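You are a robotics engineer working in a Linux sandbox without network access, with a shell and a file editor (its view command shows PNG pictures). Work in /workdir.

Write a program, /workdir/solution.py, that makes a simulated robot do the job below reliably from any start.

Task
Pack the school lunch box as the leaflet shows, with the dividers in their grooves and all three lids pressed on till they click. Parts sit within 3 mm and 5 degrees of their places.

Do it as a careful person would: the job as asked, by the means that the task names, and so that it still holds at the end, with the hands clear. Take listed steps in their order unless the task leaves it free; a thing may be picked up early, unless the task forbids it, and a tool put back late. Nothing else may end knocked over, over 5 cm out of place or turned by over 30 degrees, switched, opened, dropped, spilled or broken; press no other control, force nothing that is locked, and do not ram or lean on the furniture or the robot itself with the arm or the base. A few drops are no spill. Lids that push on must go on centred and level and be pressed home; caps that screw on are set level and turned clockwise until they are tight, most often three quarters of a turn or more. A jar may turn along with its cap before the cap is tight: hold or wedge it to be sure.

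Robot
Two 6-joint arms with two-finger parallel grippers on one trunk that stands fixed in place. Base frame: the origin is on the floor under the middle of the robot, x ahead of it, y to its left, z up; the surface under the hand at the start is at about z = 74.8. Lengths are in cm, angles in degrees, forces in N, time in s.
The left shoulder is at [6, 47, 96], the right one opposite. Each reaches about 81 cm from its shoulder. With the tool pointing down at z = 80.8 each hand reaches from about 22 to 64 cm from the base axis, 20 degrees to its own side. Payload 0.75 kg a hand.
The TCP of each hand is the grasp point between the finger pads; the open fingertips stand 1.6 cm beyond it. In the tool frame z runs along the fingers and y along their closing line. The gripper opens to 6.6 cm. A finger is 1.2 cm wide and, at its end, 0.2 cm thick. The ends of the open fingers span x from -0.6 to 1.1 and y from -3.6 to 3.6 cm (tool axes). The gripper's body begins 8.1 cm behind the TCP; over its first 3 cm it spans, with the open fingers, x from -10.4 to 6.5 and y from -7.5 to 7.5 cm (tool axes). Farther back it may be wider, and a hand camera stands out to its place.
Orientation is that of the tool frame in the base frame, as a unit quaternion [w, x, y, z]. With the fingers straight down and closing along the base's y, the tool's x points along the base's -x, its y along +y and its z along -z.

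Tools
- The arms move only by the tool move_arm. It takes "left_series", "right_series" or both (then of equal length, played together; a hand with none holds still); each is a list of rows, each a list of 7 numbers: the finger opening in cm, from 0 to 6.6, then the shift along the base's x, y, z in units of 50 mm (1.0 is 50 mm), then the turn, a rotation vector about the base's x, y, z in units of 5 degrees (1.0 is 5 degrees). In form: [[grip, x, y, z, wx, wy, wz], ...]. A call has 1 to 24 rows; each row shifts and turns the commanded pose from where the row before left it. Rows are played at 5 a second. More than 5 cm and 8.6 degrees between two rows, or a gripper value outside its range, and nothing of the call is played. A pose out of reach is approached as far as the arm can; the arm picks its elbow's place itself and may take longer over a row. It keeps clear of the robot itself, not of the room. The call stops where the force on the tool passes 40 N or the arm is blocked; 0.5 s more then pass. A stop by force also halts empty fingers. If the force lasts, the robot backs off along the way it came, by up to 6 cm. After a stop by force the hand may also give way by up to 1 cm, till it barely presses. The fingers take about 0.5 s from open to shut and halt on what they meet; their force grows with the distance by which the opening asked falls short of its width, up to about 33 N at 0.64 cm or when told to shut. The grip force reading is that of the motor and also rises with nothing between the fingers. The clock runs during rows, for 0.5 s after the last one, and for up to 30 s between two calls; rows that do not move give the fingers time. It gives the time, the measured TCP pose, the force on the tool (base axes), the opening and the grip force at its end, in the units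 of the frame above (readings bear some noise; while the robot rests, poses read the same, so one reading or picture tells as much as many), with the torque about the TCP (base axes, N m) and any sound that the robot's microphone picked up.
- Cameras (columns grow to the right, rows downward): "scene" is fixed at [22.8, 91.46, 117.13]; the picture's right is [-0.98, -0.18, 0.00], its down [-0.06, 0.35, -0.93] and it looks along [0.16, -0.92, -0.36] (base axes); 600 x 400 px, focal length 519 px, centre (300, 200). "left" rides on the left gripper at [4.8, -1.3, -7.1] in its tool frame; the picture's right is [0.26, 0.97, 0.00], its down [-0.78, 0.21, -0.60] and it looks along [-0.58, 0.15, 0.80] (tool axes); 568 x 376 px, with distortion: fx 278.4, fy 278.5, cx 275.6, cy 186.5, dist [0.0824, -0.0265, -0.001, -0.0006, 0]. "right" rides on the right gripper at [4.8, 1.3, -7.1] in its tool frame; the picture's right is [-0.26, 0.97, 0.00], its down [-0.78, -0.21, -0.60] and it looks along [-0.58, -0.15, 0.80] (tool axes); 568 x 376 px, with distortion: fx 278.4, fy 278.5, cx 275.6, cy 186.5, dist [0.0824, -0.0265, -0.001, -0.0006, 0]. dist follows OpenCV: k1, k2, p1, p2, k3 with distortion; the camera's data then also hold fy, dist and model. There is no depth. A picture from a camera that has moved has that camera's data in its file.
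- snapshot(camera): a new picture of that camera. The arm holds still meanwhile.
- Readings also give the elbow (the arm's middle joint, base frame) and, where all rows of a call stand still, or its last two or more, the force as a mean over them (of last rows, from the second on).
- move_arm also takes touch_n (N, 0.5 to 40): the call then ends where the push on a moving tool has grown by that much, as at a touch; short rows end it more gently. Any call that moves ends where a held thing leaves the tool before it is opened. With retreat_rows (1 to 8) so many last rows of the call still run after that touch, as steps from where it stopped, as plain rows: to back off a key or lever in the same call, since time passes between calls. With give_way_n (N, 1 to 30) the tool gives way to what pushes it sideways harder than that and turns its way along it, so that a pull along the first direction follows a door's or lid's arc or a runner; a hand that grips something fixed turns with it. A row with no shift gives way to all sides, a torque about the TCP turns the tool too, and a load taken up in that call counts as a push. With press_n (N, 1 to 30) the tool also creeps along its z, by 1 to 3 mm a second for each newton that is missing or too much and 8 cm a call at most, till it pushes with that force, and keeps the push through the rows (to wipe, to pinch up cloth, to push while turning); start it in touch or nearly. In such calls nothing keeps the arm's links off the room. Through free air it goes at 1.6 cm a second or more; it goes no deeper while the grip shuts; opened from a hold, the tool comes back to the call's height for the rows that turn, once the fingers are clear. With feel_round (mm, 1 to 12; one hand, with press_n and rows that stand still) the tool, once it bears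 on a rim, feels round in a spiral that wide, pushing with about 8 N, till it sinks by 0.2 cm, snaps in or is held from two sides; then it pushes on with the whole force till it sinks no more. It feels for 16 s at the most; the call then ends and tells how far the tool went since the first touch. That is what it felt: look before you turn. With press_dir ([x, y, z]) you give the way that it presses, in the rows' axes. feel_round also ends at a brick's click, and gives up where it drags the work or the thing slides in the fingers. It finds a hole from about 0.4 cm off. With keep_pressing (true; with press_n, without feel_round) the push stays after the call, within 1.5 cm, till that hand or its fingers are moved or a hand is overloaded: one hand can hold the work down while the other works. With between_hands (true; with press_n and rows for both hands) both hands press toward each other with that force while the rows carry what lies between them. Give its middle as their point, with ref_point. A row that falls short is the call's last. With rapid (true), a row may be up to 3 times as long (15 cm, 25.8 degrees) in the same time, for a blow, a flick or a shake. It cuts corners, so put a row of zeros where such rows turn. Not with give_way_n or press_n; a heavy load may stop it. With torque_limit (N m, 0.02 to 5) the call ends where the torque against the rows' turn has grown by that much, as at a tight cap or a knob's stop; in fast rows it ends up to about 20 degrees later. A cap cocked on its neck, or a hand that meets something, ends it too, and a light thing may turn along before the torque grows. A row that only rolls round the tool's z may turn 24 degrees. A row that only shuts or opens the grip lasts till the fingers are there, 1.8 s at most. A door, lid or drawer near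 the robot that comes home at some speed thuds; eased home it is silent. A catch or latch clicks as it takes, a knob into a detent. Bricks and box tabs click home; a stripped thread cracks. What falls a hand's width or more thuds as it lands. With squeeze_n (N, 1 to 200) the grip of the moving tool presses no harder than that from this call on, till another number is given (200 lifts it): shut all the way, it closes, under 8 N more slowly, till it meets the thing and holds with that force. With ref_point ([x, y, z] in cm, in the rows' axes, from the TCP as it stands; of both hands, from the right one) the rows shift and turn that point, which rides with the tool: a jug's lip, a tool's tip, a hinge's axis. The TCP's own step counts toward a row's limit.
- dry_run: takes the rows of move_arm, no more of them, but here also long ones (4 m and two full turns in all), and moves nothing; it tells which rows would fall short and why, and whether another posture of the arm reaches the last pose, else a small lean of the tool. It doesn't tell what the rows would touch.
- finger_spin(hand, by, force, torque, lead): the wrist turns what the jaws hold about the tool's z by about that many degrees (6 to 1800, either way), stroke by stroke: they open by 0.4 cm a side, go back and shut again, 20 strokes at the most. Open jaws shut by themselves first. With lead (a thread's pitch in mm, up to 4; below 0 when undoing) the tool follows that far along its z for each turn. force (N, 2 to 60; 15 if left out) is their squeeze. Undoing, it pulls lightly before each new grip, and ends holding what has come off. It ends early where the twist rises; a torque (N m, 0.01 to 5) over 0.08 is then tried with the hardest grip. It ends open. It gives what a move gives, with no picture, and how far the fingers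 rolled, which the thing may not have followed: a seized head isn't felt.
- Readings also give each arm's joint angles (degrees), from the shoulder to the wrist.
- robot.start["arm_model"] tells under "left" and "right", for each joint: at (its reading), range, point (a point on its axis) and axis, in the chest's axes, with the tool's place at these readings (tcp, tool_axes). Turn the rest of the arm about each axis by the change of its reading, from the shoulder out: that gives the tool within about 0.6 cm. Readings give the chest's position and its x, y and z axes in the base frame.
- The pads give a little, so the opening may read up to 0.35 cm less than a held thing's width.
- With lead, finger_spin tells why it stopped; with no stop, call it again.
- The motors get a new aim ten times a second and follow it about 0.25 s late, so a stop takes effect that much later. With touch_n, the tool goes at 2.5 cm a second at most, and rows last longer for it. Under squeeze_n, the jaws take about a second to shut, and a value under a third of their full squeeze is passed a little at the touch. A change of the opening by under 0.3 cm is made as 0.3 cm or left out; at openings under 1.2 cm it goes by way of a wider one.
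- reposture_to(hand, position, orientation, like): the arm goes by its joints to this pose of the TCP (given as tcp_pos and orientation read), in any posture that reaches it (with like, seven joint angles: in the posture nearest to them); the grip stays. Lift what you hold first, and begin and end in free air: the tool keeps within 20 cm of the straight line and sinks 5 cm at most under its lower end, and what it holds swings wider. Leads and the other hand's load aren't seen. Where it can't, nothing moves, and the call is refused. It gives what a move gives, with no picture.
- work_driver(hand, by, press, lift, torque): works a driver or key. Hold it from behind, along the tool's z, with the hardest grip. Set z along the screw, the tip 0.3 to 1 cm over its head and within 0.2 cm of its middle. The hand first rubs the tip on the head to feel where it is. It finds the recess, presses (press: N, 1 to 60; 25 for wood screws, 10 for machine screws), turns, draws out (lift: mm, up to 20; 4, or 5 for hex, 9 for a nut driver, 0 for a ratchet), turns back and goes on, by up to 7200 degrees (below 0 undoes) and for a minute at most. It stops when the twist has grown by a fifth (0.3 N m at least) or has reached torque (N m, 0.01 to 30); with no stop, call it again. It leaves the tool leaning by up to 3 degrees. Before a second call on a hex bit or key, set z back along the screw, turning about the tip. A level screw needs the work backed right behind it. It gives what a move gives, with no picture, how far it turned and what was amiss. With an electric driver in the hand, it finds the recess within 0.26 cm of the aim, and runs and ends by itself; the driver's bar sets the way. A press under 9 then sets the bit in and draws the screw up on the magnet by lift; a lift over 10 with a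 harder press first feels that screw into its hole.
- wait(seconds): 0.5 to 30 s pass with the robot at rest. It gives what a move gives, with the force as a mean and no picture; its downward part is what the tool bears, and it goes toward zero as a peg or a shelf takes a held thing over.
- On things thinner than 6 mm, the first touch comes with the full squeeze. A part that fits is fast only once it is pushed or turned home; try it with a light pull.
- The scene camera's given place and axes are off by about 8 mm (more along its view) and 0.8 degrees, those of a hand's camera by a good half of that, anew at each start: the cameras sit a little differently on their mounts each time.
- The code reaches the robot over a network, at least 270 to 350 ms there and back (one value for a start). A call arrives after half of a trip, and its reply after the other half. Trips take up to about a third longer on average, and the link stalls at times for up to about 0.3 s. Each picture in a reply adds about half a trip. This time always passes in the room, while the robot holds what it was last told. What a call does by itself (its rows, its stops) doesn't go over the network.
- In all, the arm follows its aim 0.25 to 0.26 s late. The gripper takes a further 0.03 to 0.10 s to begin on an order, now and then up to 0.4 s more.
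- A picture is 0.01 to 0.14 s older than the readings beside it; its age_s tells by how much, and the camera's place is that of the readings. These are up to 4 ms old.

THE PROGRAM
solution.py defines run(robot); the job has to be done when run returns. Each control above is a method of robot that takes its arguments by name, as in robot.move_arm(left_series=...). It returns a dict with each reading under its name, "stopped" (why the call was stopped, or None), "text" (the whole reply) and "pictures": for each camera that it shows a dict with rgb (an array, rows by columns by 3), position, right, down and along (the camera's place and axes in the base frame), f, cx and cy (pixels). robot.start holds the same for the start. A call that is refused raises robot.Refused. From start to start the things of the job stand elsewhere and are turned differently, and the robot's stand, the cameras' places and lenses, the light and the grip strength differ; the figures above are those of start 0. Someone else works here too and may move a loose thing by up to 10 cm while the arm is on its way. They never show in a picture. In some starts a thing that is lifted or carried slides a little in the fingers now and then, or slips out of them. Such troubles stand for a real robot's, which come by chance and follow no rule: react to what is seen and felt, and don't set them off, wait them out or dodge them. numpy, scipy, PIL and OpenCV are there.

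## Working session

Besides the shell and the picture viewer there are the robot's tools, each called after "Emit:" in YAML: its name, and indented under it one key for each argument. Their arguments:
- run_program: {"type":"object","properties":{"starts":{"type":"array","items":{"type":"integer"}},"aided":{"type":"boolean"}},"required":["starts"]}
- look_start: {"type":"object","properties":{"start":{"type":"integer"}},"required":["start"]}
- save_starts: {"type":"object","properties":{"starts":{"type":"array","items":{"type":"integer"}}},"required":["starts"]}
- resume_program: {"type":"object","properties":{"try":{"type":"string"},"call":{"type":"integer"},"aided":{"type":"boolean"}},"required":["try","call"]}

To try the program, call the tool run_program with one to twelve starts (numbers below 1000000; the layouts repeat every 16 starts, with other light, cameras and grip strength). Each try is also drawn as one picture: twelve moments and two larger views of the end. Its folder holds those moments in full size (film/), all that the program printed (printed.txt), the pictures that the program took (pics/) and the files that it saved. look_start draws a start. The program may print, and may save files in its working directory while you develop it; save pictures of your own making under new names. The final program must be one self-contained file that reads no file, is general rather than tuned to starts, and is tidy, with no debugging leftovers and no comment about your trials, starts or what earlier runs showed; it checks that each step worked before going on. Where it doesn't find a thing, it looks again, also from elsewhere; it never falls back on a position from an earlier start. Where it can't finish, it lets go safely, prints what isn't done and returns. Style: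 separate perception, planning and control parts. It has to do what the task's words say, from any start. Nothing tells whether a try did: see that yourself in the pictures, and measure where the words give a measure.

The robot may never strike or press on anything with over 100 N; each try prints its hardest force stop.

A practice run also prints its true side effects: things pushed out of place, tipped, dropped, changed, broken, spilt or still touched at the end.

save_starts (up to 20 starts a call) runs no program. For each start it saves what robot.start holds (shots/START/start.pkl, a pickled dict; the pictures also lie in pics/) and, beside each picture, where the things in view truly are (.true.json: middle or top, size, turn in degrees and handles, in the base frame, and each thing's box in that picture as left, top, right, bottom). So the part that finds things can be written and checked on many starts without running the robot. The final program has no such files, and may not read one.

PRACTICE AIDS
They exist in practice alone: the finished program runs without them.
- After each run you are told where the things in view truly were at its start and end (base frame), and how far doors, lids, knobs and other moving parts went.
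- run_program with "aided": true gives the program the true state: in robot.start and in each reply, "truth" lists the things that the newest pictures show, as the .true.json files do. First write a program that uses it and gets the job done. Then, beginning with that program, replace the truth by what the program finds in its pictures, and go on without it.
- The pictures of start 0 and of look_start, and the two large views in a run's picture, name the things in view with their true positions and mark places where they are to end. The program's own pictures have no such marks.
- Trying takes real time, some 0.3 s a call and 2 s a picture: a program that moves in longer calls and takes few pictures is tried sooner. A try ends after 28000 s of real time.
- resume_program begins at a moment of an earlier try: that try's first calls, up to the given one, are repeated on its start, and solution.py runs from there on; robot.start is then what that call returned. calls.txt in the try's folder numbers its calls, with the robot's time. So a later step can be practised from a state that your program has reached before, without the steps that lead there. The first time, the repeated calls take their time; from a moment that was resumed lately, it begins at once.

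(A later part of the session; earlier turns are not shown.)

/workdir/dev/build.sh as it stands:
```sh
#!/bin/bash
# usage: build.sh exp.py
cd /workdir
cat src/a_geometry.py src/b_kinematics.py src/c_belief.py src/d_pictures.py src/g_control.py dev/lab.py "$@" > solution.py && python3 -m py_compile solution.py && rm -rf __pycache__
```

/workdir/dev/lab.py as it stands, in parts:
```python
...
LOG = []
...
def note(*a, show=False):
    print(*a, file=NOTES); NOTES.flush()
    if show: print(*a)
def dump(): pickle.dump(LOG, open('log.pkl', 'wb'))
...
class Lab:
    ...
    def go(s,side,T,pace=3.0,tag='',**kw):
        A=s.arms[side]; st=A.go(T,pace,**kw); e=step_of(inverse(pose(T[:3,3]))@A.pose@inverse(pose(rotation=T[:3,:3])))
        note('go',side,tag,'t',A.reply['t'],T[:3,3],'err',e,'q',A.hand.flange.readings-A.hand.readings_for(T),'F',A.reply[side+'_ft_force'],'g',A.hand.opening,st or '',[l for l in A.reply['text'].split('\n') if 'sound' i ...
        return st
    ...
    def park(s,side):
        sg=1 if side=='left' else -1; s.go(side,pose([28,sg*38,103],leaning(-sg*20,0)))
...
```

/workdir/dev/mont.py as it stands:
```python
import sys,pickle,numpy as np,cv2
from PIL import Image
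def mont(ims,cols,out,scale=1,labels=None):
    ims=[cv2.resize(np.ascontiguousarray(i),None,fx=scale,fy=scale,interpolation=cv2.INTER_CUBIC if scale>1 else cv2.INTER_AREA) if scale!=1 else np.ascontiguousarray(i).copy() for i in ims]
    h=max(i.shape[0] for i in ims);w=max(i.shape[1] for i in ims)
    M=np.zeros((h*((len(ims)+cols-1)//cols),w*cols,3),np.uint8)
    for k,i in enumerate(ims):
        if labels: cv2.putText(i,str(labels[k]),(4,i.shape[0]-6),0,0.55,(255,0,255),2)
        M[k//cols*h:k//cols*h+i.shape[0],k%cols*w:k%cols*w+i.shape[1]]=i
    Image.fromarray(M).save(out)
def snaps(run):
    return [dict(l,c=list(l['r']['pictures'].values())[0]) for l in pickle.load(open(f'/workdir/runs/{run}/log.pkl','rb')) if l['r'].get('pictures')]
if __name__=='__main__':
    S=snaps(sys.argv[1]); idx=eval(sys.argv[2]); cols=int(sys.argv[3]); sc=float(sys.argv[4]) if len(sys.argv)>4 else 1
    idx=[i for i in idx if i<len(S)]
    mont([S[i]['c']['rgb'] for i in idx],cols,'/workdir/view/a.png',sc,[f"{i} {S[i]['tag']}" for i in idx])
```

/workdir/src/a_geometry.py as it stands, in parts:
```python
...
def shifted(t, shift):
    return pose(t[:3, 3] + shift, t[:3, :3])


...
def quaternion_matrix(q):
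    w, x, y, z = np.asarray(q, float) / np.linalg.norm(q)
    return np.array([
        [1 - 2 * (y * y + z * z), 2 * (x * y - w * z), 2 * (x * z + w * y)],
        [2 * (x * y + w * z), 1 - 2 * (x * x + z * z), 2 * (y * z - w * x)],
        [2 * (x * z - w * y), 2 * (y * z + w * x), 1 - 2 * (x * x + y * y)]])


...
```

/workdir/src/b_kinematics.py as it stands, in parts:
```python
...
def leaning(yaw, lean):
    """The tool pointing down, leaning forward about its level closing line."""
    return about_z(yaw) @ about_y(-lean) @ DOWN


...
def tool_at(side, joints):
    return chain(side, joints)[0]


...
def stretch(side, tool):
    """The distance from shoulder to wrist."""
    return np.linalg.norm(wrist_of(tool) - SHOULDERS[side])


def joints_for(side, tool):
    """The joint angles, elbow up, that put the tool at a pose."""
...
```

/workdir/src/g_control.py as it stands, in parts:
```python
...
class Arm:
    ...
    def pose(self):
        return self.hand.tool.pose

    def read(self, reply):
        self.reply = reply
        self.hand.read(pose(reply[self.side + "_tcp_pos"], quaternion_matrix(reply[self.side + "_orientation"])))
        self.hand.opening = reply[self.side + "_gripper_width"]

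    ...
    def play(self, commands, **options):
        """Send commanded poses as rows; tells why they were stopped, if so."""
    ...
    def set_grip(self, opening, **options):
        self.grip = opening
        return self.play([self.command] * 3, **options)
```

View /workdir/view/b.png

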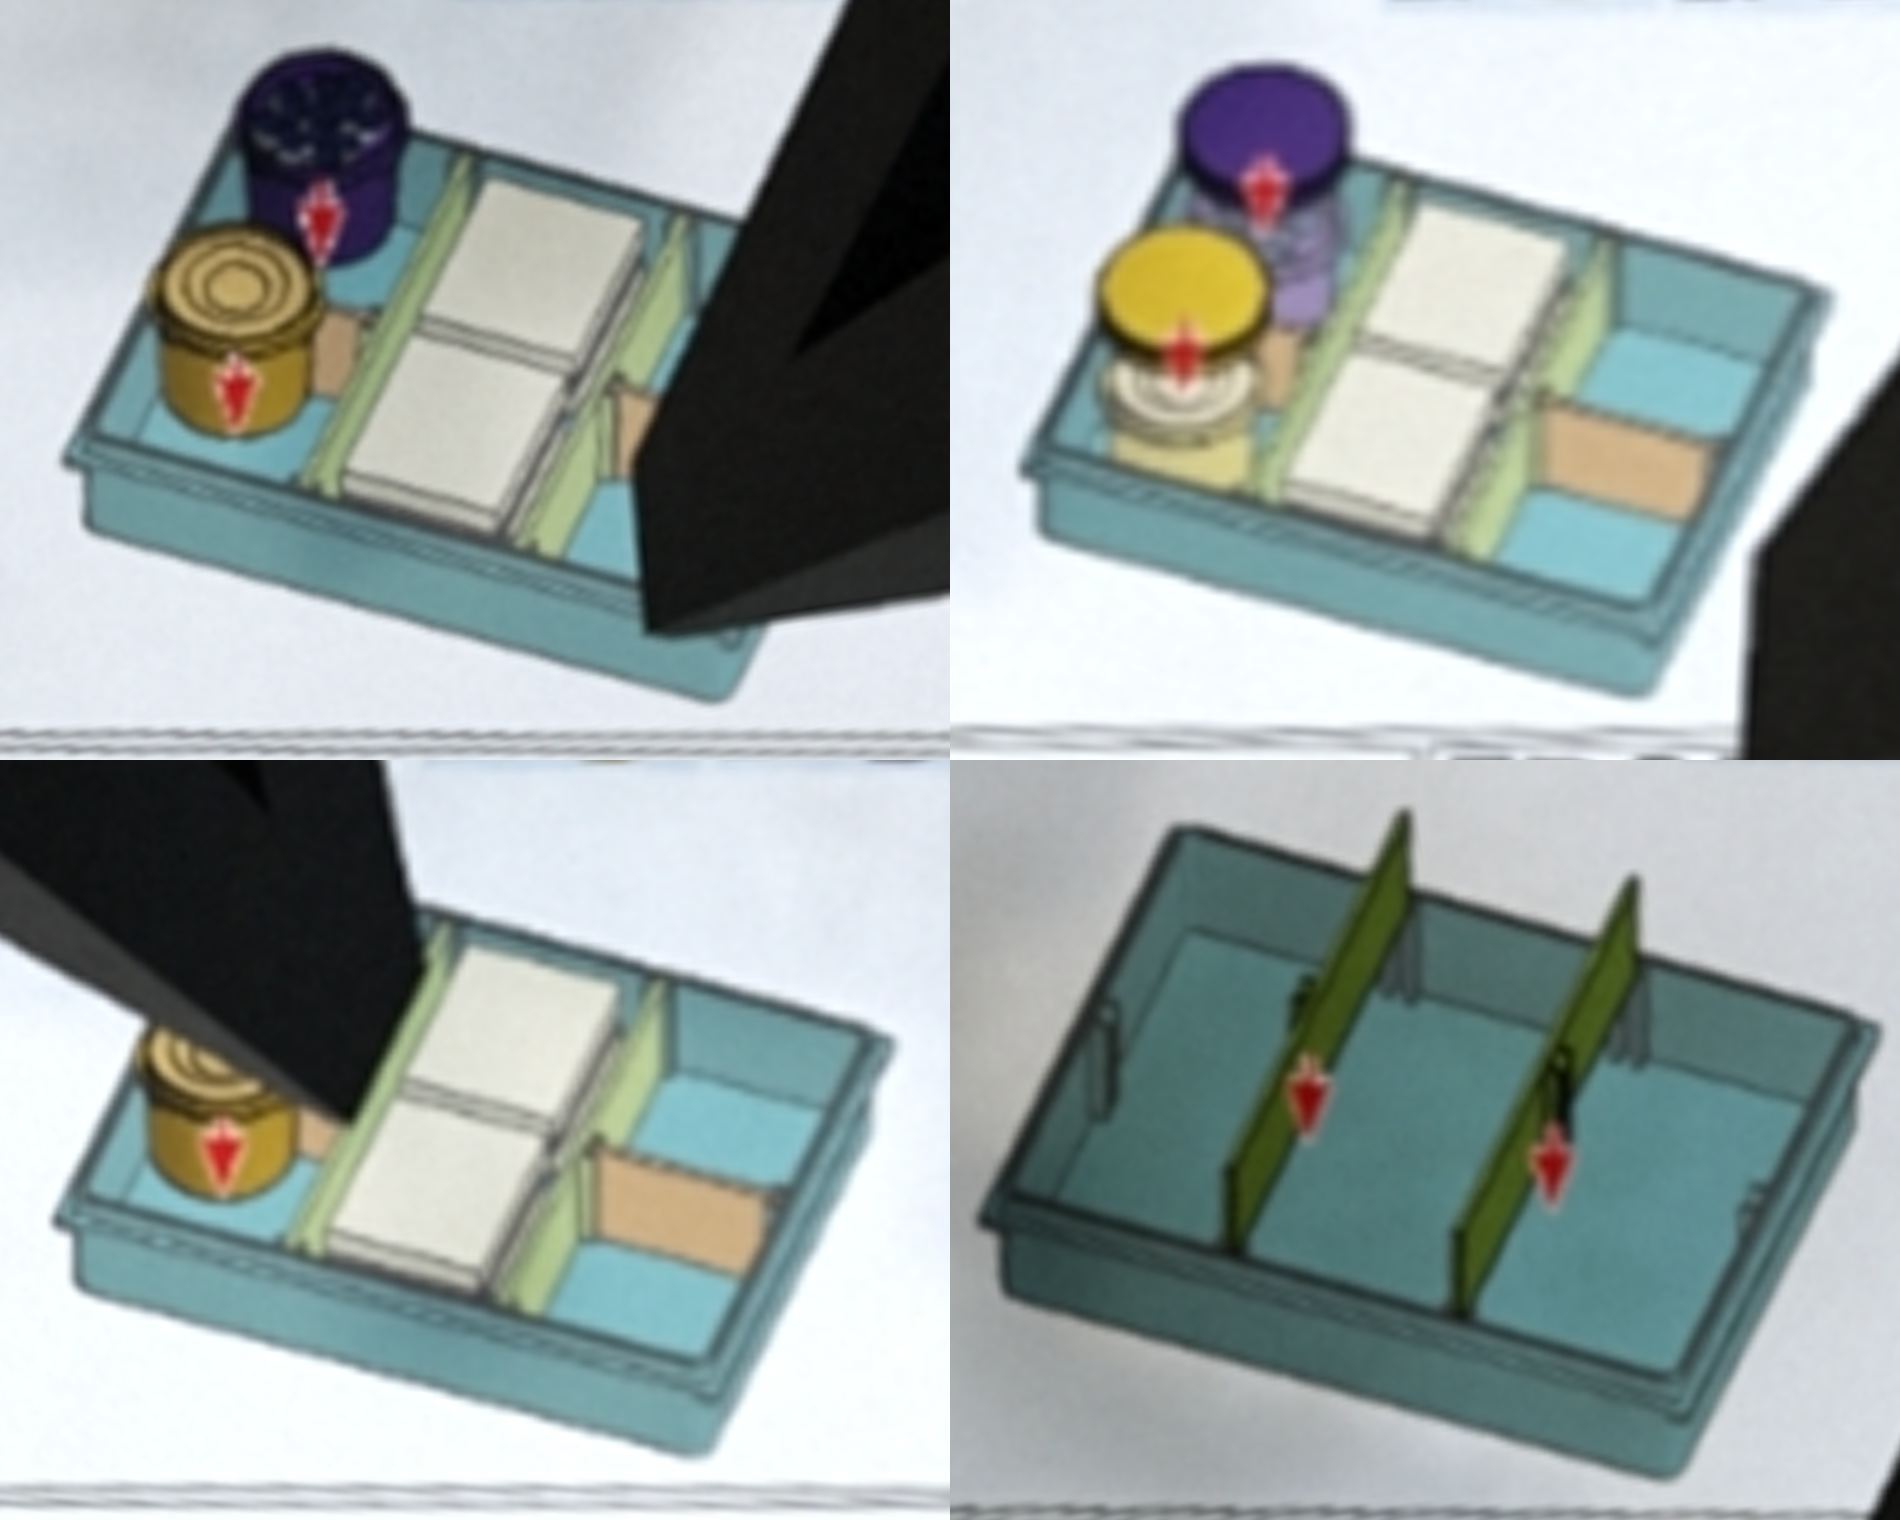

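```bash
cd /workdir && python3 - <<'EOF'
exec(open('/workdir/dev/an.py').read())
S=snaps('007_start4'); A=snaps('007_start14')
ims=[A[i]['c']['rgb'][:250,110:450] for i in (15,16,17,19,20,21,22)]+[S[i]['c']['rgb'][:250,110:450] for i in range(32,53)]
mont(ims,6,'/workdir/view/a.png')
EOF
```

```text
(no output)
```

View /workdir/view/a.png

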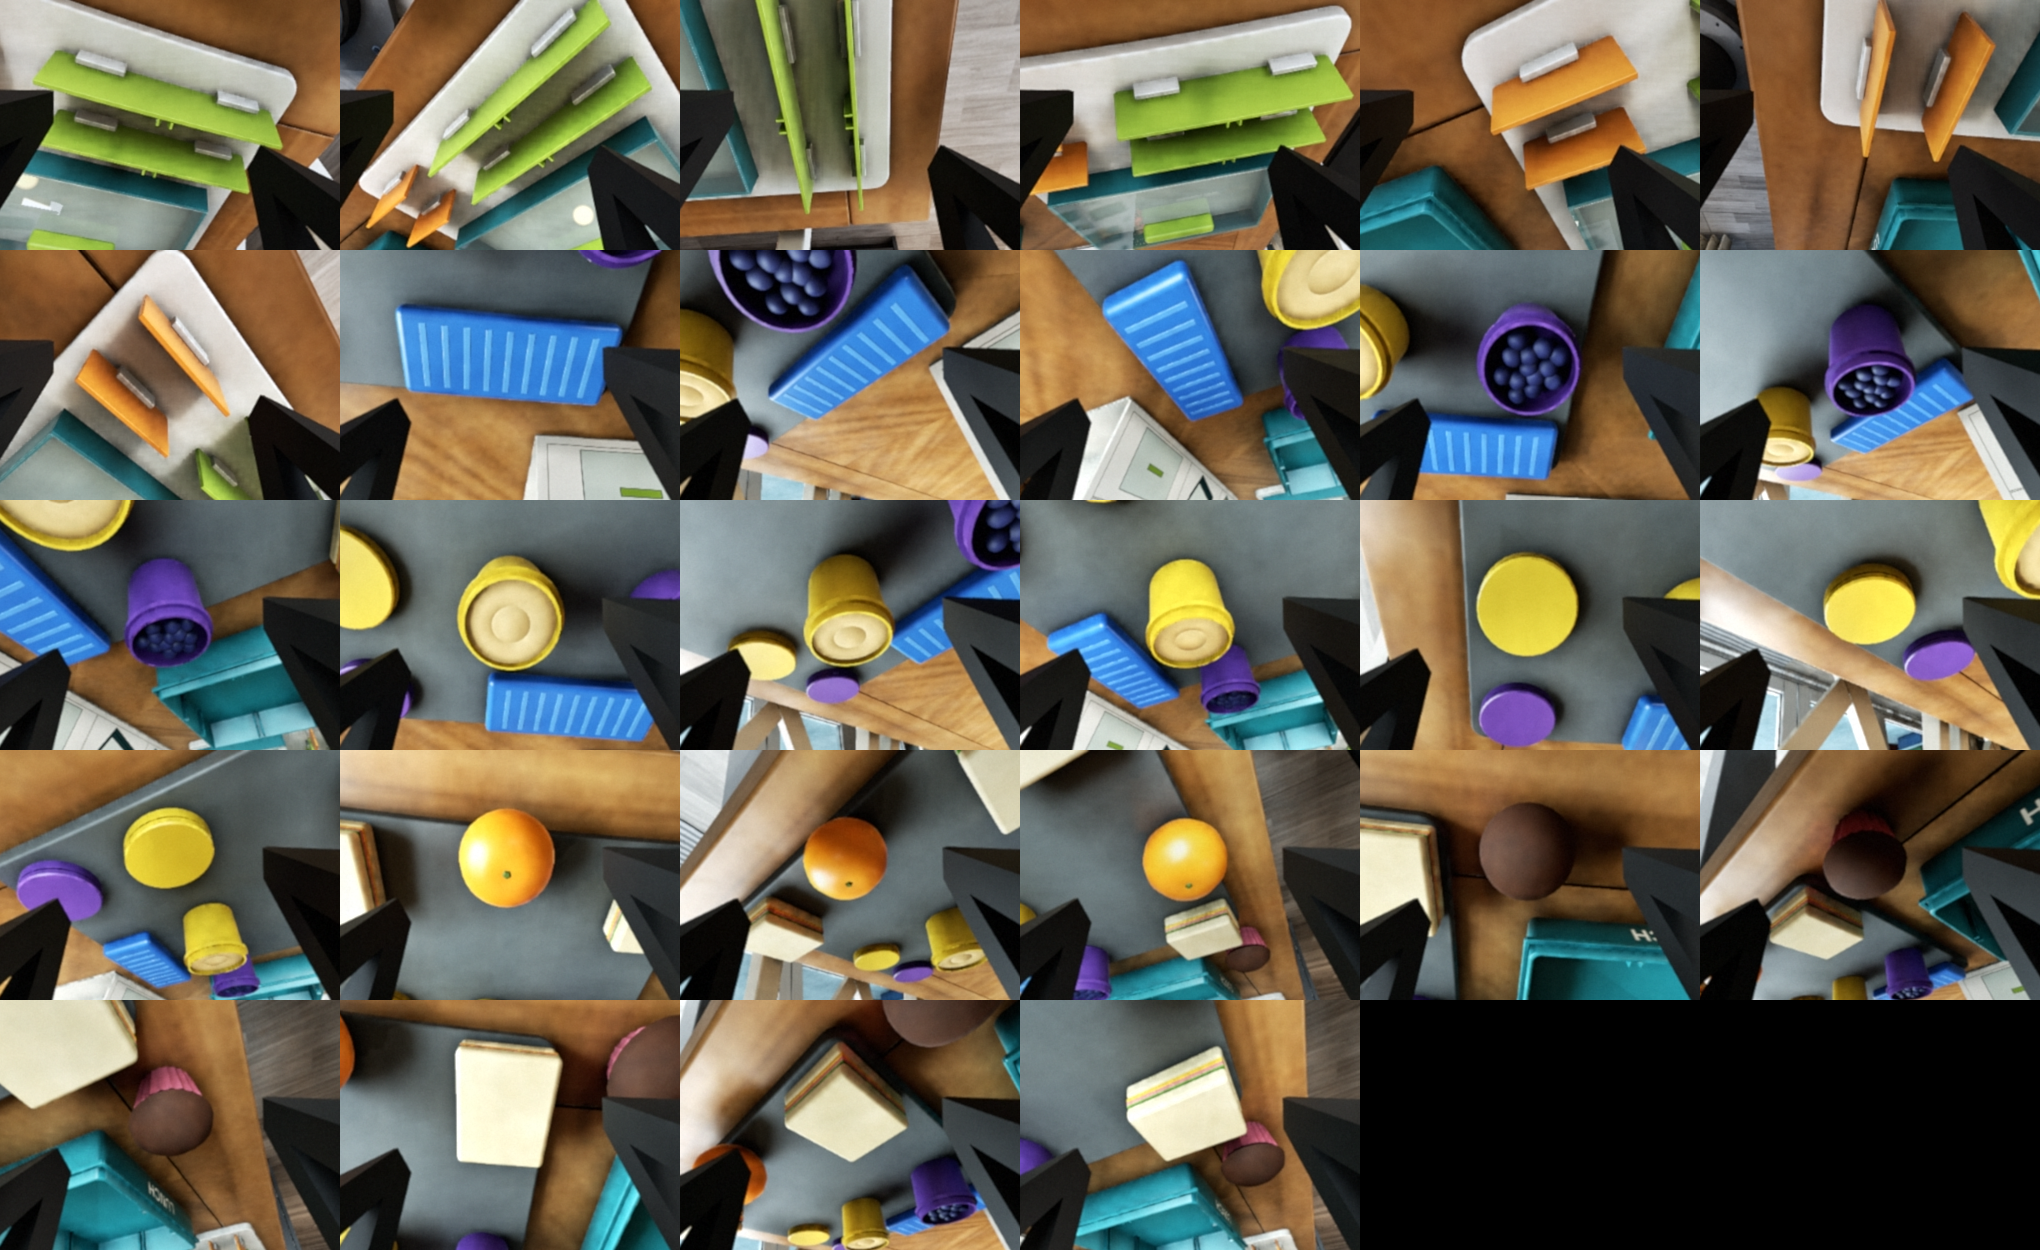

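```bash
cd /workdir && cat > dev/x2.py <<'EOF'
def run(robot):
    L=Lab(robot)
    try: work(L)
    finally: dump()
def work(L):
    side='left'; A=L.arms[side]; L.park('right')
    def rep(T):
        from scipy.spatial.transform import Rotation as Ro; q=Ro.from_matrix(T[:3,:3]).as_quat()[[3,0,1,2]]
        A.read(L.robot.reposture_to(hand=side,position=[float(v) for v in T[:3,3]],orientation=[float(v) for v in q],like=A.reply[side+'_joint angles'])); A.command=T
    def show(tag):
        e=A.hand.flange.readings-joints_for(side,A.command); note(tag,A.reply['t'],e,A.reply[side+'_ft_force'],A.reply['stopped'] or '')
        LOG.append(dict(tag=tag,r={},q=A.hand.flange.readings.copy(),qc=joints_for(side,A.command),t=A.reply['t']))
    T0=pose([38,12,92],leaning(-30,10)); rep(T0); show('rep'); q0=joints_for(side,T0); note(q0)
    for j,amps in [(0,[(20,4),(1,2)]),(1,[(-12,4),(-3,4)]),(2,[(15,4),(2,3)]),(4,[(-20,4),(2,2)]),(5,[(40,6)]),(3,[(20,4)])]:
        for amp,n in amps:
            for a,b in ((0,1),(1,0)):
                A.play([tool_at(side,q0+np.eye(6)[j]*amp*(a+(b-a)*(k+1)/n)) for k in range(n)]); show(f'j{j} {amp*(b-a)}')
                for w in (.5,1.5):
                    A.read(L.robot.wait(seconds=w)); show('   wait')
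    rep(shifted(T0,[0,0,4])); rep(T0); show('rep')
    # press on the table in front of the box
    b=L.box.pose[:3,3]; A.set_grip(0); spot=np.array([b[0]-14,b[1]+8,74.8+1.6])
    for lean in (0,25):
        T=pose(spot,leaning(-55,lean)); L.go(side,shifted(T,[0,0,5]),tag='above'); note('stretch',stretch(side,T))
        c0=A.command
        for dz in list(range(3,11))+list(range(9,2,-2)):
            st=A.play([shifted(c0,[0,0,-dz+.5]),shifted(c0,[0,0,-dz]),shifted(c0,[0,0,-dz])]); show(f'down {dz} {A.pose[:3,3]} {A.reply[side+"_torque"]}')
            if st: note(A.reply['text']); break
        L.go(side,shifted(T,[0,0,1]),tag='above')
        for n in (8,20,30):
            A.read(L.robot.move_arm(left_series=[[0,0,0,0,0,0,0]]*12,press_n=n,press_dir=[0,0,-1])); show(f'press {n} {A.pose[:3,3]}'); 
            if n==8: note(A.reply['text'])
            A.read(L.robot.wait(seconds=1)); show(f'   wait {A.pose[:3,3]}')
        A.play([shifted(A.command,[0,0,k]) for k in range(1,7)]); show(f'up {A.pose[:3,3]}')
        rep(shifted(T,[0,0,8])); show('rep')
        A.play([shifted(A.command,[0,0,-k]) for k in range(1,12)],touch_n=4); c=shifted(T,[0,0,0]); A.command=pose(A.reply['left_tcp_pos'],quaternion_matrix(A.reply['left_orientation'])); show(f'touch {A.pose[:3,3]}'); note(A.reply['text'][:300])
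        A.play([shifted(A.command,[0,0,k]) for k in range(1,9)]); show(f'up {A.pose[:3,3]}')
        rep(shifted(T,[0,0,12])); rep(shifted(T,[0,0,3])); A.play([shifted(A.command,[0,0,k]) for k in range(1,6)]); show(f'up again {A.pose[:3,3]}')
EOF
dev/build.sh dev/x2.py
```

```text
(no output)
```

Emit:
run_program:
  starts: [5]
  aided: true

```text
start 5: the program ran to its end; ended at 184 s after 106 calls; force stops 4, the hardest at 54 N; side effects: none; picture: runs/008_start5/film.png
truly, at the start (base frame, cm): teal lunch box middle [46.2, 3.8, 77.1], turned -90.0 degrees; long divider middle [34.7, 38.8, 78.0], turned 0.0 degrees; short divider middle [34.4, 24.6, 78.0], turned 0.0 degrees; long divider middle [39.0, 38.8, 78.0], turned 0.0 degrees; short divider middle [38.7, 24.6, 78.0], turned 0.0 degrees; freezer block middle [56.2, -20.8, 76.8], turned 3.0 degrees; sandwich quarter middle [31.0, -14.8, 77.4], turned -8.0 degrees; sandwich quarter middle [34.7, -38.1, 77.4], turned -87.0 degrees; purple snack pot middle [47.6, -17.2, 78.5], turned -87.0 degrees; yellow snack pot middle [48.0, -27.0, 78.5], turned -87.0 degrees; satsuma middle [28.7, -30.5, 77.0], turned 156.0 degrees; chocolate muffin middle [40.8, -31.6, 78.3], turned -87.0 degrees; purple pot lid middle [56.9, -36.4, 76.6], turned -87.0 degrees; yellow pot lid middle [48.4, -36.8, 76.6], turned -87.0 degrees; lunch box lid middle [51.4, 33.8, 78.5], turned -90.0 degrees; grey snack board middle [45.2, -27.1, 75.4], turned -87.0 degrees
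truly, at the end (base frame, cm): teal lunch box middle [46.2, 3.8, 77.1], turned -90.0 degrees; long divider middle [34.7, 38.8, 78.0], turned 0.0 degrees; short divider middle [34.4, 24.6, 78.0], turned 0.0 degrees; long divider middle [39.0, 38.8, 78.0], turned 0.0 degrees; short divider middle [38.7, 24.6, 78.0], turned 0.0 degrees; freezer block middle [56.2, -20.8, 76.8], turned 3.0 degrees; sandwich quarter middle [31.0, -14.8, 77.4], turned -8.0 degrees; sandwich quarter middle [34.7, -38.1, 77.4], turned -87.0 degrees; purple snack pot middle [47.6, -17.2, 78.5], turned -87.0 degrees; yellow snack pot middle [48.0, -27.0, 78.5], turned -87.0 degrees; satsuma middle [28.7, -30.5, 77.0], turned 156.0 degrees; chocolate muffin middle [40.8, -31.6, 78.3], turned -87.0 degrees; purple pot lid middle [56.9, -36.4, 76.6], turned -87.0 degrees; yellow pot lid middle [48.4, -36.8, 76.6], turned -87.0 degrees; lunch box lid middle [51.4, 33.8, 78.5], turned -90.0 degrees; white draining board middle [46.2, 33.8, 76.0], turned -90.0 degrees
```

```bash
cd /workdir && grep -v "^right_\|^chest\|elbow\|^left_joint\|^left_ori" runs/008_start5/notes.txt | cut -c1-220
```

```text
go right  t 3.1 [ 28. -38. 103.] err [-0.11 -0.11 -0.13  0.07  0.94  0.17] q [-0.49  0.33 -0.01  0.41  0.53 -0.7 ] F [-3.5, -2.0, -2.6] g 6.6  
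rep 4.6 [-0.04  0.14  0.07 -0.33  0.16 -0.13] [1.9, -2.2, 6.2] 
[-48.92  20.19  90.09   3.72  60.3  -20.5 ]
j0 20 6.2 [-0.35  0.12  0.83  0.11 -0.3  -0.19] [-8.1, 4.9, -0.5] 
   wait 7.7 [-0.23  0.12  0.82  0.11 -0.3  -0.29] [-8.3, 4.6, -0.1] 
   wait 9.9 [-0.21  0.14  0.82  0.1  -0.31 -0.28] [-6.1, 3.6, 0.0] 
j0 -20 11.5 [ 0.    0.6   0.18  0.15  0.02 -0.42] [2.2, -2.2, 1.8] 
   wait 12.8 [-0.11  0.63  0.23  0.27  0.01 -0.48] [1.0, 0.0, 1.8] 
   wait 15.1 [-0.09  0.66  0.22  0.18  0.07 -0.31] [0.6, 0.7, 1.4] 
j0 1 16.3 [-0.25  0.63  0.36  0.16 -0.16  0.07] [4.9, -6.6, 3.8] 
   wait 17.6 [-0.18  0.67  0.32  0.07 -0.07  0.17] [2.7, -4.5, 3.4] 
   wait 19.9 [-0.18  0.64  0.47  0.07 -0.19  0.17] [2.0, -3.3, 2.9] 
j0 -1 21.1 [ 0.12  0.58  0.54  0.04 -0.24 -0.05] [0.6, 0.5, 1.6] 
   wait 22.4 [ 0.1   0.59  0.53  0.05 -0.24 -0.07] [0.1, 1.4, 0.9] 
   wait 24.6 [ 0.08  0.6   0.55  0.05 -0.27 -0.09] [0.1, 1.3, 0.9] 
j1 -12 26.2 [ 0.13  2.25  0.45 -0.1  -0.22  0.05] [5.3, -7.0, -2.8] 
   wait 27.5 [ 0.09  2.3   0.29  0.04 -0.   -0.18] [3.8, -5.3, -4.7] 
   wait 29.8 [ 0.11  2.13  0.42  0.03 -0.13 -0.27] [3.8, -4.5, -4.6] 
j1 12 31.4 [ 0.21  0.24  0.43 -0.13 -0.02  0.13] [-4.9, 5.5, 1.9] 
   wait 32.7 [ 0.15  0.33  0.48 -0.   -0.09  0.02] [-4.9, 5.8, 1.6] 
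   wait 35.0 [ 0.14  0.37  0.46 -0.   -0.11 -0.  ] [-4.1, 4.7, 2.2] 
j1 -3 36.6 [ 0.11  2.41  0.37 -0.1   0.05 -0.07] [4.1, -4.6, -5.6] 
   wait 37.9 [ 0.09  2.4   0.28 -0.1   0.15 -0.08] [4.4, -4.0, -5.6] 
   wait 40.1 [ 0.14  2.35  0.18 -0.23  0.22  0.17] [4.4, -3.8, -4.7] 
j1 3 41.7 [ 0.01  0.    0.34  0.11 -0.12 -0.27] [2.4, -0.2, 4.7] 
   wait 43.0 [ 0.04  0.04  0.37  0.03 -0.1  -0.21] [2.0, -1.0, 5.2] 
   wait 45.3 [-0.    0.12  0.37  0.06 -0.02 -0.16] [-0.4, 1.4, 4.3] 
j2 15 46.9 [-0.11  0.29 -0.42  0.16  0.07 -0.43] [2.6, -2.6, 3.4] 
   wait 48.2 [-0.17  0.36 -0.31  0.22  0.2  -0.52] [2.6, -1.2, 3.3] 
   wait 50.5 [-0.17  0.33 -0.14  0.23  0.06 -0.54] [2.0, -1.0, 3.1] 
j2 -15 52.1 [-0.03  0.63  0.37 -0.13  0.33 -0.1 ] [-10.2, 12.6, -2.2] 
   wait 53.4 [-0.07  0.77 -0.05 -0.06  0.51 -0.16] [-10.2, 11.5, -1.4] 
   wait 55.6 [-0.09  0.76 -0.08  0.02  0.46 -0.21] [-8.8, 10.2, -0.8] 
j2 2 57.0 [-0.02  0.89 -0.29  0.    0.21 -0.13] [4.9, -4.7, 4.0] 
   wait 58.3 [-0.02  0.85 -0.16  0.01  0.1  -0.13] [3.7, -5.0, 4.3] 
   wait 60.6 [-0.01  0.8   0.02  0.01 -0.03 -0.13] [3.4, -3.1, 2.8] 
j2 -2 62.0 [-0.03  0.79  0.68 -0.17  0.11  0.  ] [-9.4, 8.3, -1.9] 
   wait 63.3 [ 0.05  0.85  0.51 -0.29  0.16  0.  ] [-8.3, 8.8, -2.1] 
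   wait 65.6 [ 0.04  0.86  0.43 -0.21  0.14 -0.05] [-6.7, 6.7, -2.6] 
j4 -20 67.2 [ 0.05  0.85  0.37 -0.07  0.7  -0.09] [-2.3, 3.4, -0.5] 
   wait 68.5 [-0.01  0.84  0.39  0.17  0.51 -0.3 ] [-1.0, 1.4, 0.0] 
   wait 70.8 [ 0.04  0.84  0.39 -0.01  0.41 -0.12] [-0.5, 1.7, -0.4] 
j4 20 72.4 [-0.01  0.9   0.12 -0.01 -0.04 -0.15] [-8.2, 9.1, -2.4] 
   wait 73.7 [-0.05  0.91  0.08  0.05  0.31 -0.21] [-6.4, 9.2, -2.5] 
   wait 75.9 [-0.07  0.96 -0.05  0.05  0.4  -0.23] [-5.7, 7.3, -1.7] 
j4 2 77.1 [-0.06  0.86  0.11  0.03 -0.26 -0.2 ] [-1.3, 2.4, -0.4] 
   wait 78.4 [-0.11  0.88  0.08  0.14 -0.18 -0.28] [-1.7, 2.1, 0.4] 
   wait 80.7 [-0.08  0.92  0.05  0.06 -0.1  -0.1 ] [-1.2, 1.6, 0.6] 
j4 -2 81.9 [-0.04  0.88  0.08 -0.03  0.44 -0.16] [2.3, -3.6, 2.9] 
   wait 83.2 [-0.04  0.86  0.15 -0.06  0.23 -0.15] [3.5, -4.2, 3.1] 
   wait 85.5 [-0.02  0.85  0.22 -0.06  0.17 -0.13] [1.4, -2.8, 2.1] 
j5 40 87.5 [-0.02  0.85  0.24  0.03  0.08 -0.42] [-2.6, 3.2, -0.1] 
   wait 88.8 [-0.    0.91  0.12 -0.03  0.24 -0.11] [-3.4, 4.6, -2.3] 
   wait 91.1 [-0.01  0.92  0.09 -0.03  0.27 -0.12] [-2.5, 3.9, -0.8] 
j5 -40 93.0 [-0.05  0.96  0.22  0.07 -0.14  0.24] [1.1, -2.4, 0.7] 
   wait 94.3 [-0.07  0.96  0.23  0.09 -0.14 -0.04] [0.2, 0.5, -0.9] 
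   wait 96.6 [-0.06  0.95  0.26  0.09 -0.17 -0.03] [-0.3, 1.0, 1.2] 
j3 20 98.2 [ 0.    0.94  0.29 -0.52  0.1   0.11] [0.8, -1.5, 2.1] 
   wait 99.5 [-0.01  0.93  0.35 -0.31  0.04  0.03] [1.0, -1.0, 1.7] 
   wait 101.8 [ 0.    0.92  0.38 -0.3   0.01  0.03] [0.5, -0.7, 0.6] 
j3 -20 103.4 [-0.06  1.03  0.21  0.22  0.03  0.06] [-2.7, 3.1, -1.0] 
   wait 104.7 [-0.04  0.99  0.27  0.11 -0.07  0.13] [-0.5, -0.9, 0.8] 
   wait 107.0 [-0.04  1.    0.28  0.11 -0.08  0.12] [0.4, 0.1, 0.0] 
rep 109.2 [-0.05  0.23 -0.16 -0.09  0.33  0.24] [2.1, -3.4, 5.7] 
go left above t 113.4 [32.2 11.8 81.4] err [-0.21  0.43 -0.62  0.73  0.65 -0.28] q [ 0.16  0.51  0.55 -0.11 -0.09  0.5 ] F [-3.2, 2.6, -3.7] g 0.0  
stretch 43.8820247937581
down 3 [32.35 11.78 78.95] [0.36, 0.14, 0.0] 114.8 [ 0.21  0.37 -0.09 -0.21  0.3   0.64] [2.3, -1.8, 5.0] 
down 4 [32.35 11.8  77.97] [0.32, 0.14, -0.08] 116.2 [ 0.21  0.28  0.03 -0.15  0.17  0.49] [2.5, -3.9, 4.1] 
down 5 [32.32 11.83 76.96] [0.32, 0.14, -0.1] 117.6 [ 0.2   0.24  0.13 -0.16  0.1   0.49] [2.3, -2.1, 4.9] 
down 6 [32.28 11.87 76.34] [0.28, 0.19, 0.04] 119.0 [ 0.21 -0.28  0.17 -0.23  0.68  0.55] [-3.3, 5.2, 13.6] 
down 7 [32.3  11.87 76.32] [0.62, 0.38, -0.05] 120.4 [ 0.23 -1.55  0.16 -0.23  1.97  0.57] [-10.8, 14.0, 31.3] 
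down 8 [32.17 11.79 76.38] [-0.07, 0.02, 0.04] 121.6 [ 0.15  1.47  0.46 -0.1  -0.08  0.46] [-1.8, 2.7, 0.4] stopped in row 3 (left hand): the force on the tool passed its limit at 46 N (the readings are from after the st
t: 121.6
left_tcp_pos: [32.17, 11.79, 76.38]
left_ft_force: [-1.8, 2.7, 0.4]
left_torque: [-0.07, 0.02, 0.04]
left_gripper_width: 0.0
left_finger_force: 0.0
left joints allow a turn about the tool's z of: [170.0, -170.0]
stops so far: 1, the hardest at 46 N
stopped in row 3 (left hand): the force on the tool passed its limit at 46 N (the readings are from after the stop); the commanded pose is now the measured one
go left above t 123.4 [32.2 11.8 77.4] err [ 0.02  0.14 -0.21  0.2  -0.11 -0.18] q [ 0.04  0.18  0.2   0.28 -0.27  0.03] F [2.3, -4.6, -1.2] g 0.0  
press 8 [32.5  11.65 76.36] 126.6 [ 0.28  2.68  0.73  0.09 -2.66  0.48] [-0.3, 0.0, 10.5] 
t: 126.6
left_tcp_pos: [32.5, 11.65, 76.36]
left_ft_force: [-0.3, 0.0, 10.5]
left_mean force: [-0.1, -0.99, 9.63]
left_torque: [-0.06, -0.11, -0.03]
left_gripper_width: 0.0
left_finger_force: 0.0
left joints allow a turn about the tool's z of: [170.0, -170.0]
stops so far: 1, the hardest at 46 N
   wait [32.49 11.66 76.37] 128.3 [ 0.28  2.65  0.77  0.09 -2.66  0.48] [-2.2, 0.0, 8.9] 
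press 20 [32.51 11.65 76.35] 131.6 [ 0.27  2.65  0.81  0.17 -2.82  0.42] [-4.9, 7.1, 24.2] 
   wait [32.51 11.66 76.35] 133.3 [ 0.28  2.64  0.83  0.17 -2.83  0.43] [-4.3, 5.9, 23.2] 
press 30 [32.49 11.66 76.37] 135.0 [ 0.28  2.65  0.77  0.09 -2.66  0.48] [-3.5, 2.9, 1.2] stopped in row 5 (left hand): the force on the tool passed its limit at 42 N (the readings are from after the stop); the commanded
   wait [32.5  11.65 76.38] 136.8 [ 0.28  2.66  0.73  0.09 -2.63  0.48] [-1.9, 2.0, 0.2] 
up [32.24 11.95 81.14] 138.9 [ 0.28  3.67  1.71 -0.02 -3.14  0.66] [-1.4, 2.2, -8.1] 
rep 140.0 [ 0.11  2.39  0.55  0.05 -0.12  0.16] [-0.5, -0.2, -7.8] 
touch [32.   12.24 82.36] 141.5 [0. 0. 0. 0. 0. 0.] [0.7, 0.3, -0.4] stopped in row 2 (left hand): the force on the tool changed by as much as was asked; the commanded pose now lies on the row's line, as far along as the
t: 141.5
left_tcp_pos: [32.0, 12.24, 82.36]
left_ft_force: [0.7, 0.3, -0.4]
left_torque: [-0.14, -0.04, 0.04]
left_gripper_width: 0.0
left_finger_force: 0.1
up [31.88 12.32 89.17] 143.9 [-0.02  1.42  0.23 -0.09 -0.42 -0.09] [-0.9, 1.1, -9.0] 
up again [31.74 12.49 82.37] 148.1 [ 0.06  2.44  0.42 -0.01  0.06  0.15] [-0.8, 2.0, -8.8] 
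go left above t 150.5 [32.2 11.8 81.4] err [-0.03 -0.19  0.39 -0.57  0.04  0.21] q [-0.08 -0.48 -0.07 -0.75  0.13  0.29] F [-3.6, 3.6, 0.0] g 0.0  
stretch 35.46756228253564
down 3 [32.38 11.3  79.45] [0.36, 0.22, -0.11] 151.9 [ 0.04  0.12  0.1  -0.71  0.05  0.8 ] [1.3, -3.4, 6.1] 
down 4 [32.38 11.32 78.43] [0.3, 0.25, -0.08] 153.3 [ 0.04  0.14  0.14 -0.75 -0.02  0.75] [1.7, -2.5, 5.5] 
down 5 [32.36 11.36 77.36] [0.33, 0.21, -0.1] 154.7 [ 0.08  0.22  0.15 -1.39 -0.    1.41] [1.4, -2.5, 5.5] 
down 6 [32.42 11.37 76.92] [0.69, 0.45, -0.14] 156.1 [ 0.17 -0.69  0.31 -1.35  0.51  1.44] [-3.1, 5.5, 19.7] 
down 7 [32.42 11.39 76.93] [0.09, 0.11, 0.08] 157.4 [ 0.1   1.03  0.51 -0.54 -0.12  0.7 ] [-2.2, 3.3, 4.8] stopped in row 3 (left hand): the force on the tool passed its limit at 54 N (the readings are from after the sto
t: 157.4
left_tcp_pos: [32.42, 11.39, 76.93]
left_ft_force: [-2.2, 3.3, 4.8]
left_torque: [0.09, 0.11, 0.08]
left_gripper_width: 0.0
left_finger_force: 0.3
left joints allow a turn about the tool's z of: [170.0, -190.0]
stops so far: 3, the hardest at 54 N
stopped in row 3 (left hand): the force on the tool passed its limit at 54 N (the readings are from after the stop); the commanded pose is now the measured one
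go left above t 159.2 [32.2 11.8 77.4] err [-0.05 -0.01  0.01 -0.1   0.05 -0.04] q [-0.01 -0.05  0.09 -0.71 -0.08  0.68] F [-2.0, 0.5, -0.2] g 0.0  
press 8 [32.27 11.77 76.91] 162.4 [ 0.27  1.85  0.59 -3.29 -1.37  3.46] [-8.2, 11.8, 26.3] 
t: 162.4
left_tcp_pos: [32.27, 11.77, 76.91]
left_ft_force: [-8.2, 11.8, 26.3]
left_mean force: [-5.49, 6.83, 12.94]
left_torque: [0.89, 0.61, -0.15]
left_gripper_width: 0.0
left_finger_force: 0.0
left joints allow a turn about the tool's z of: [170.0, -190.0]
stops so far: 3, the hardest at 54 N
   wait [32.27 11.77 76.91] 164.2 [ 0.25  1.84  0.68 -3.17 -1.57  3.39] [-8.5, 12.1, 27.3] 
press 20 [32.26 11.77 76.91] 167.4 [ 0.22  1.83  0.69 -2.81 -1.57  2.85] [-8.5, 12.1, 23.2] 
   wait [32.26 11.77 76.91] 169.2 [ 0.25  1.82  0.8  -3.54 -1.8   3.6 ] [-8.8, 12.2, 24.1] 
press 30 [32.22 11.76 76.94] 170.5 [ 0.16  1.76  0.73 -2.6  -1.55  2.58] [-2.0, 4.0, 3.6] stopped in row 3 (left hand): the force on the tool passed its limit at 47 N (the readings are from after the stop); the commanded
   wait [32.22 11.76 76.94] 172.3 [ 0.16  1.76  0.73 -2.6  -1.55  2.58] [-2.3, 3.8, 1.7] 
up [31.94 12.16 81.77] 174.3 [ 0.23  2.72  1.62 -1.37 -2.    1.64] [-2.1, 2.7, -9.1] 
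rep 175.3 [ 0.15  2.09  0.76 -0.66 -0.32  0.76] [-1.0, 2.7, -9.8] 
touch [31.96 12.17 82.4 ] 177.0 [0. 0. 0. 0. 0. 0.] [0.0, -0.6, -3.7] stopped in row 3 (left hand): the force on the tool changed by as much as was asked; the commanded pose now lies on the row's line, as far along as th
t: 177.0
left_tcp_pos: [31.96, 12.17, 82.4]
left_ft_force: [0.0, -0.6, -3.7]
left_torque: [-0.29, -0.18, 0.03]
left_gripper_width: 0.0
left_finger_force: 0.1
up [31.85 12.29 89.56] 179.4 [ 0.02  1.06  0.06 -0.15  0.04  0.39] [-0.8, 0.8, -8.8] 
up again [31.65 12.55 82.51] 183.6 [ 0.14  1.97  0.87 -0.79 -0.31  1.13] [-1.7, 0.6, -9.2] 
```

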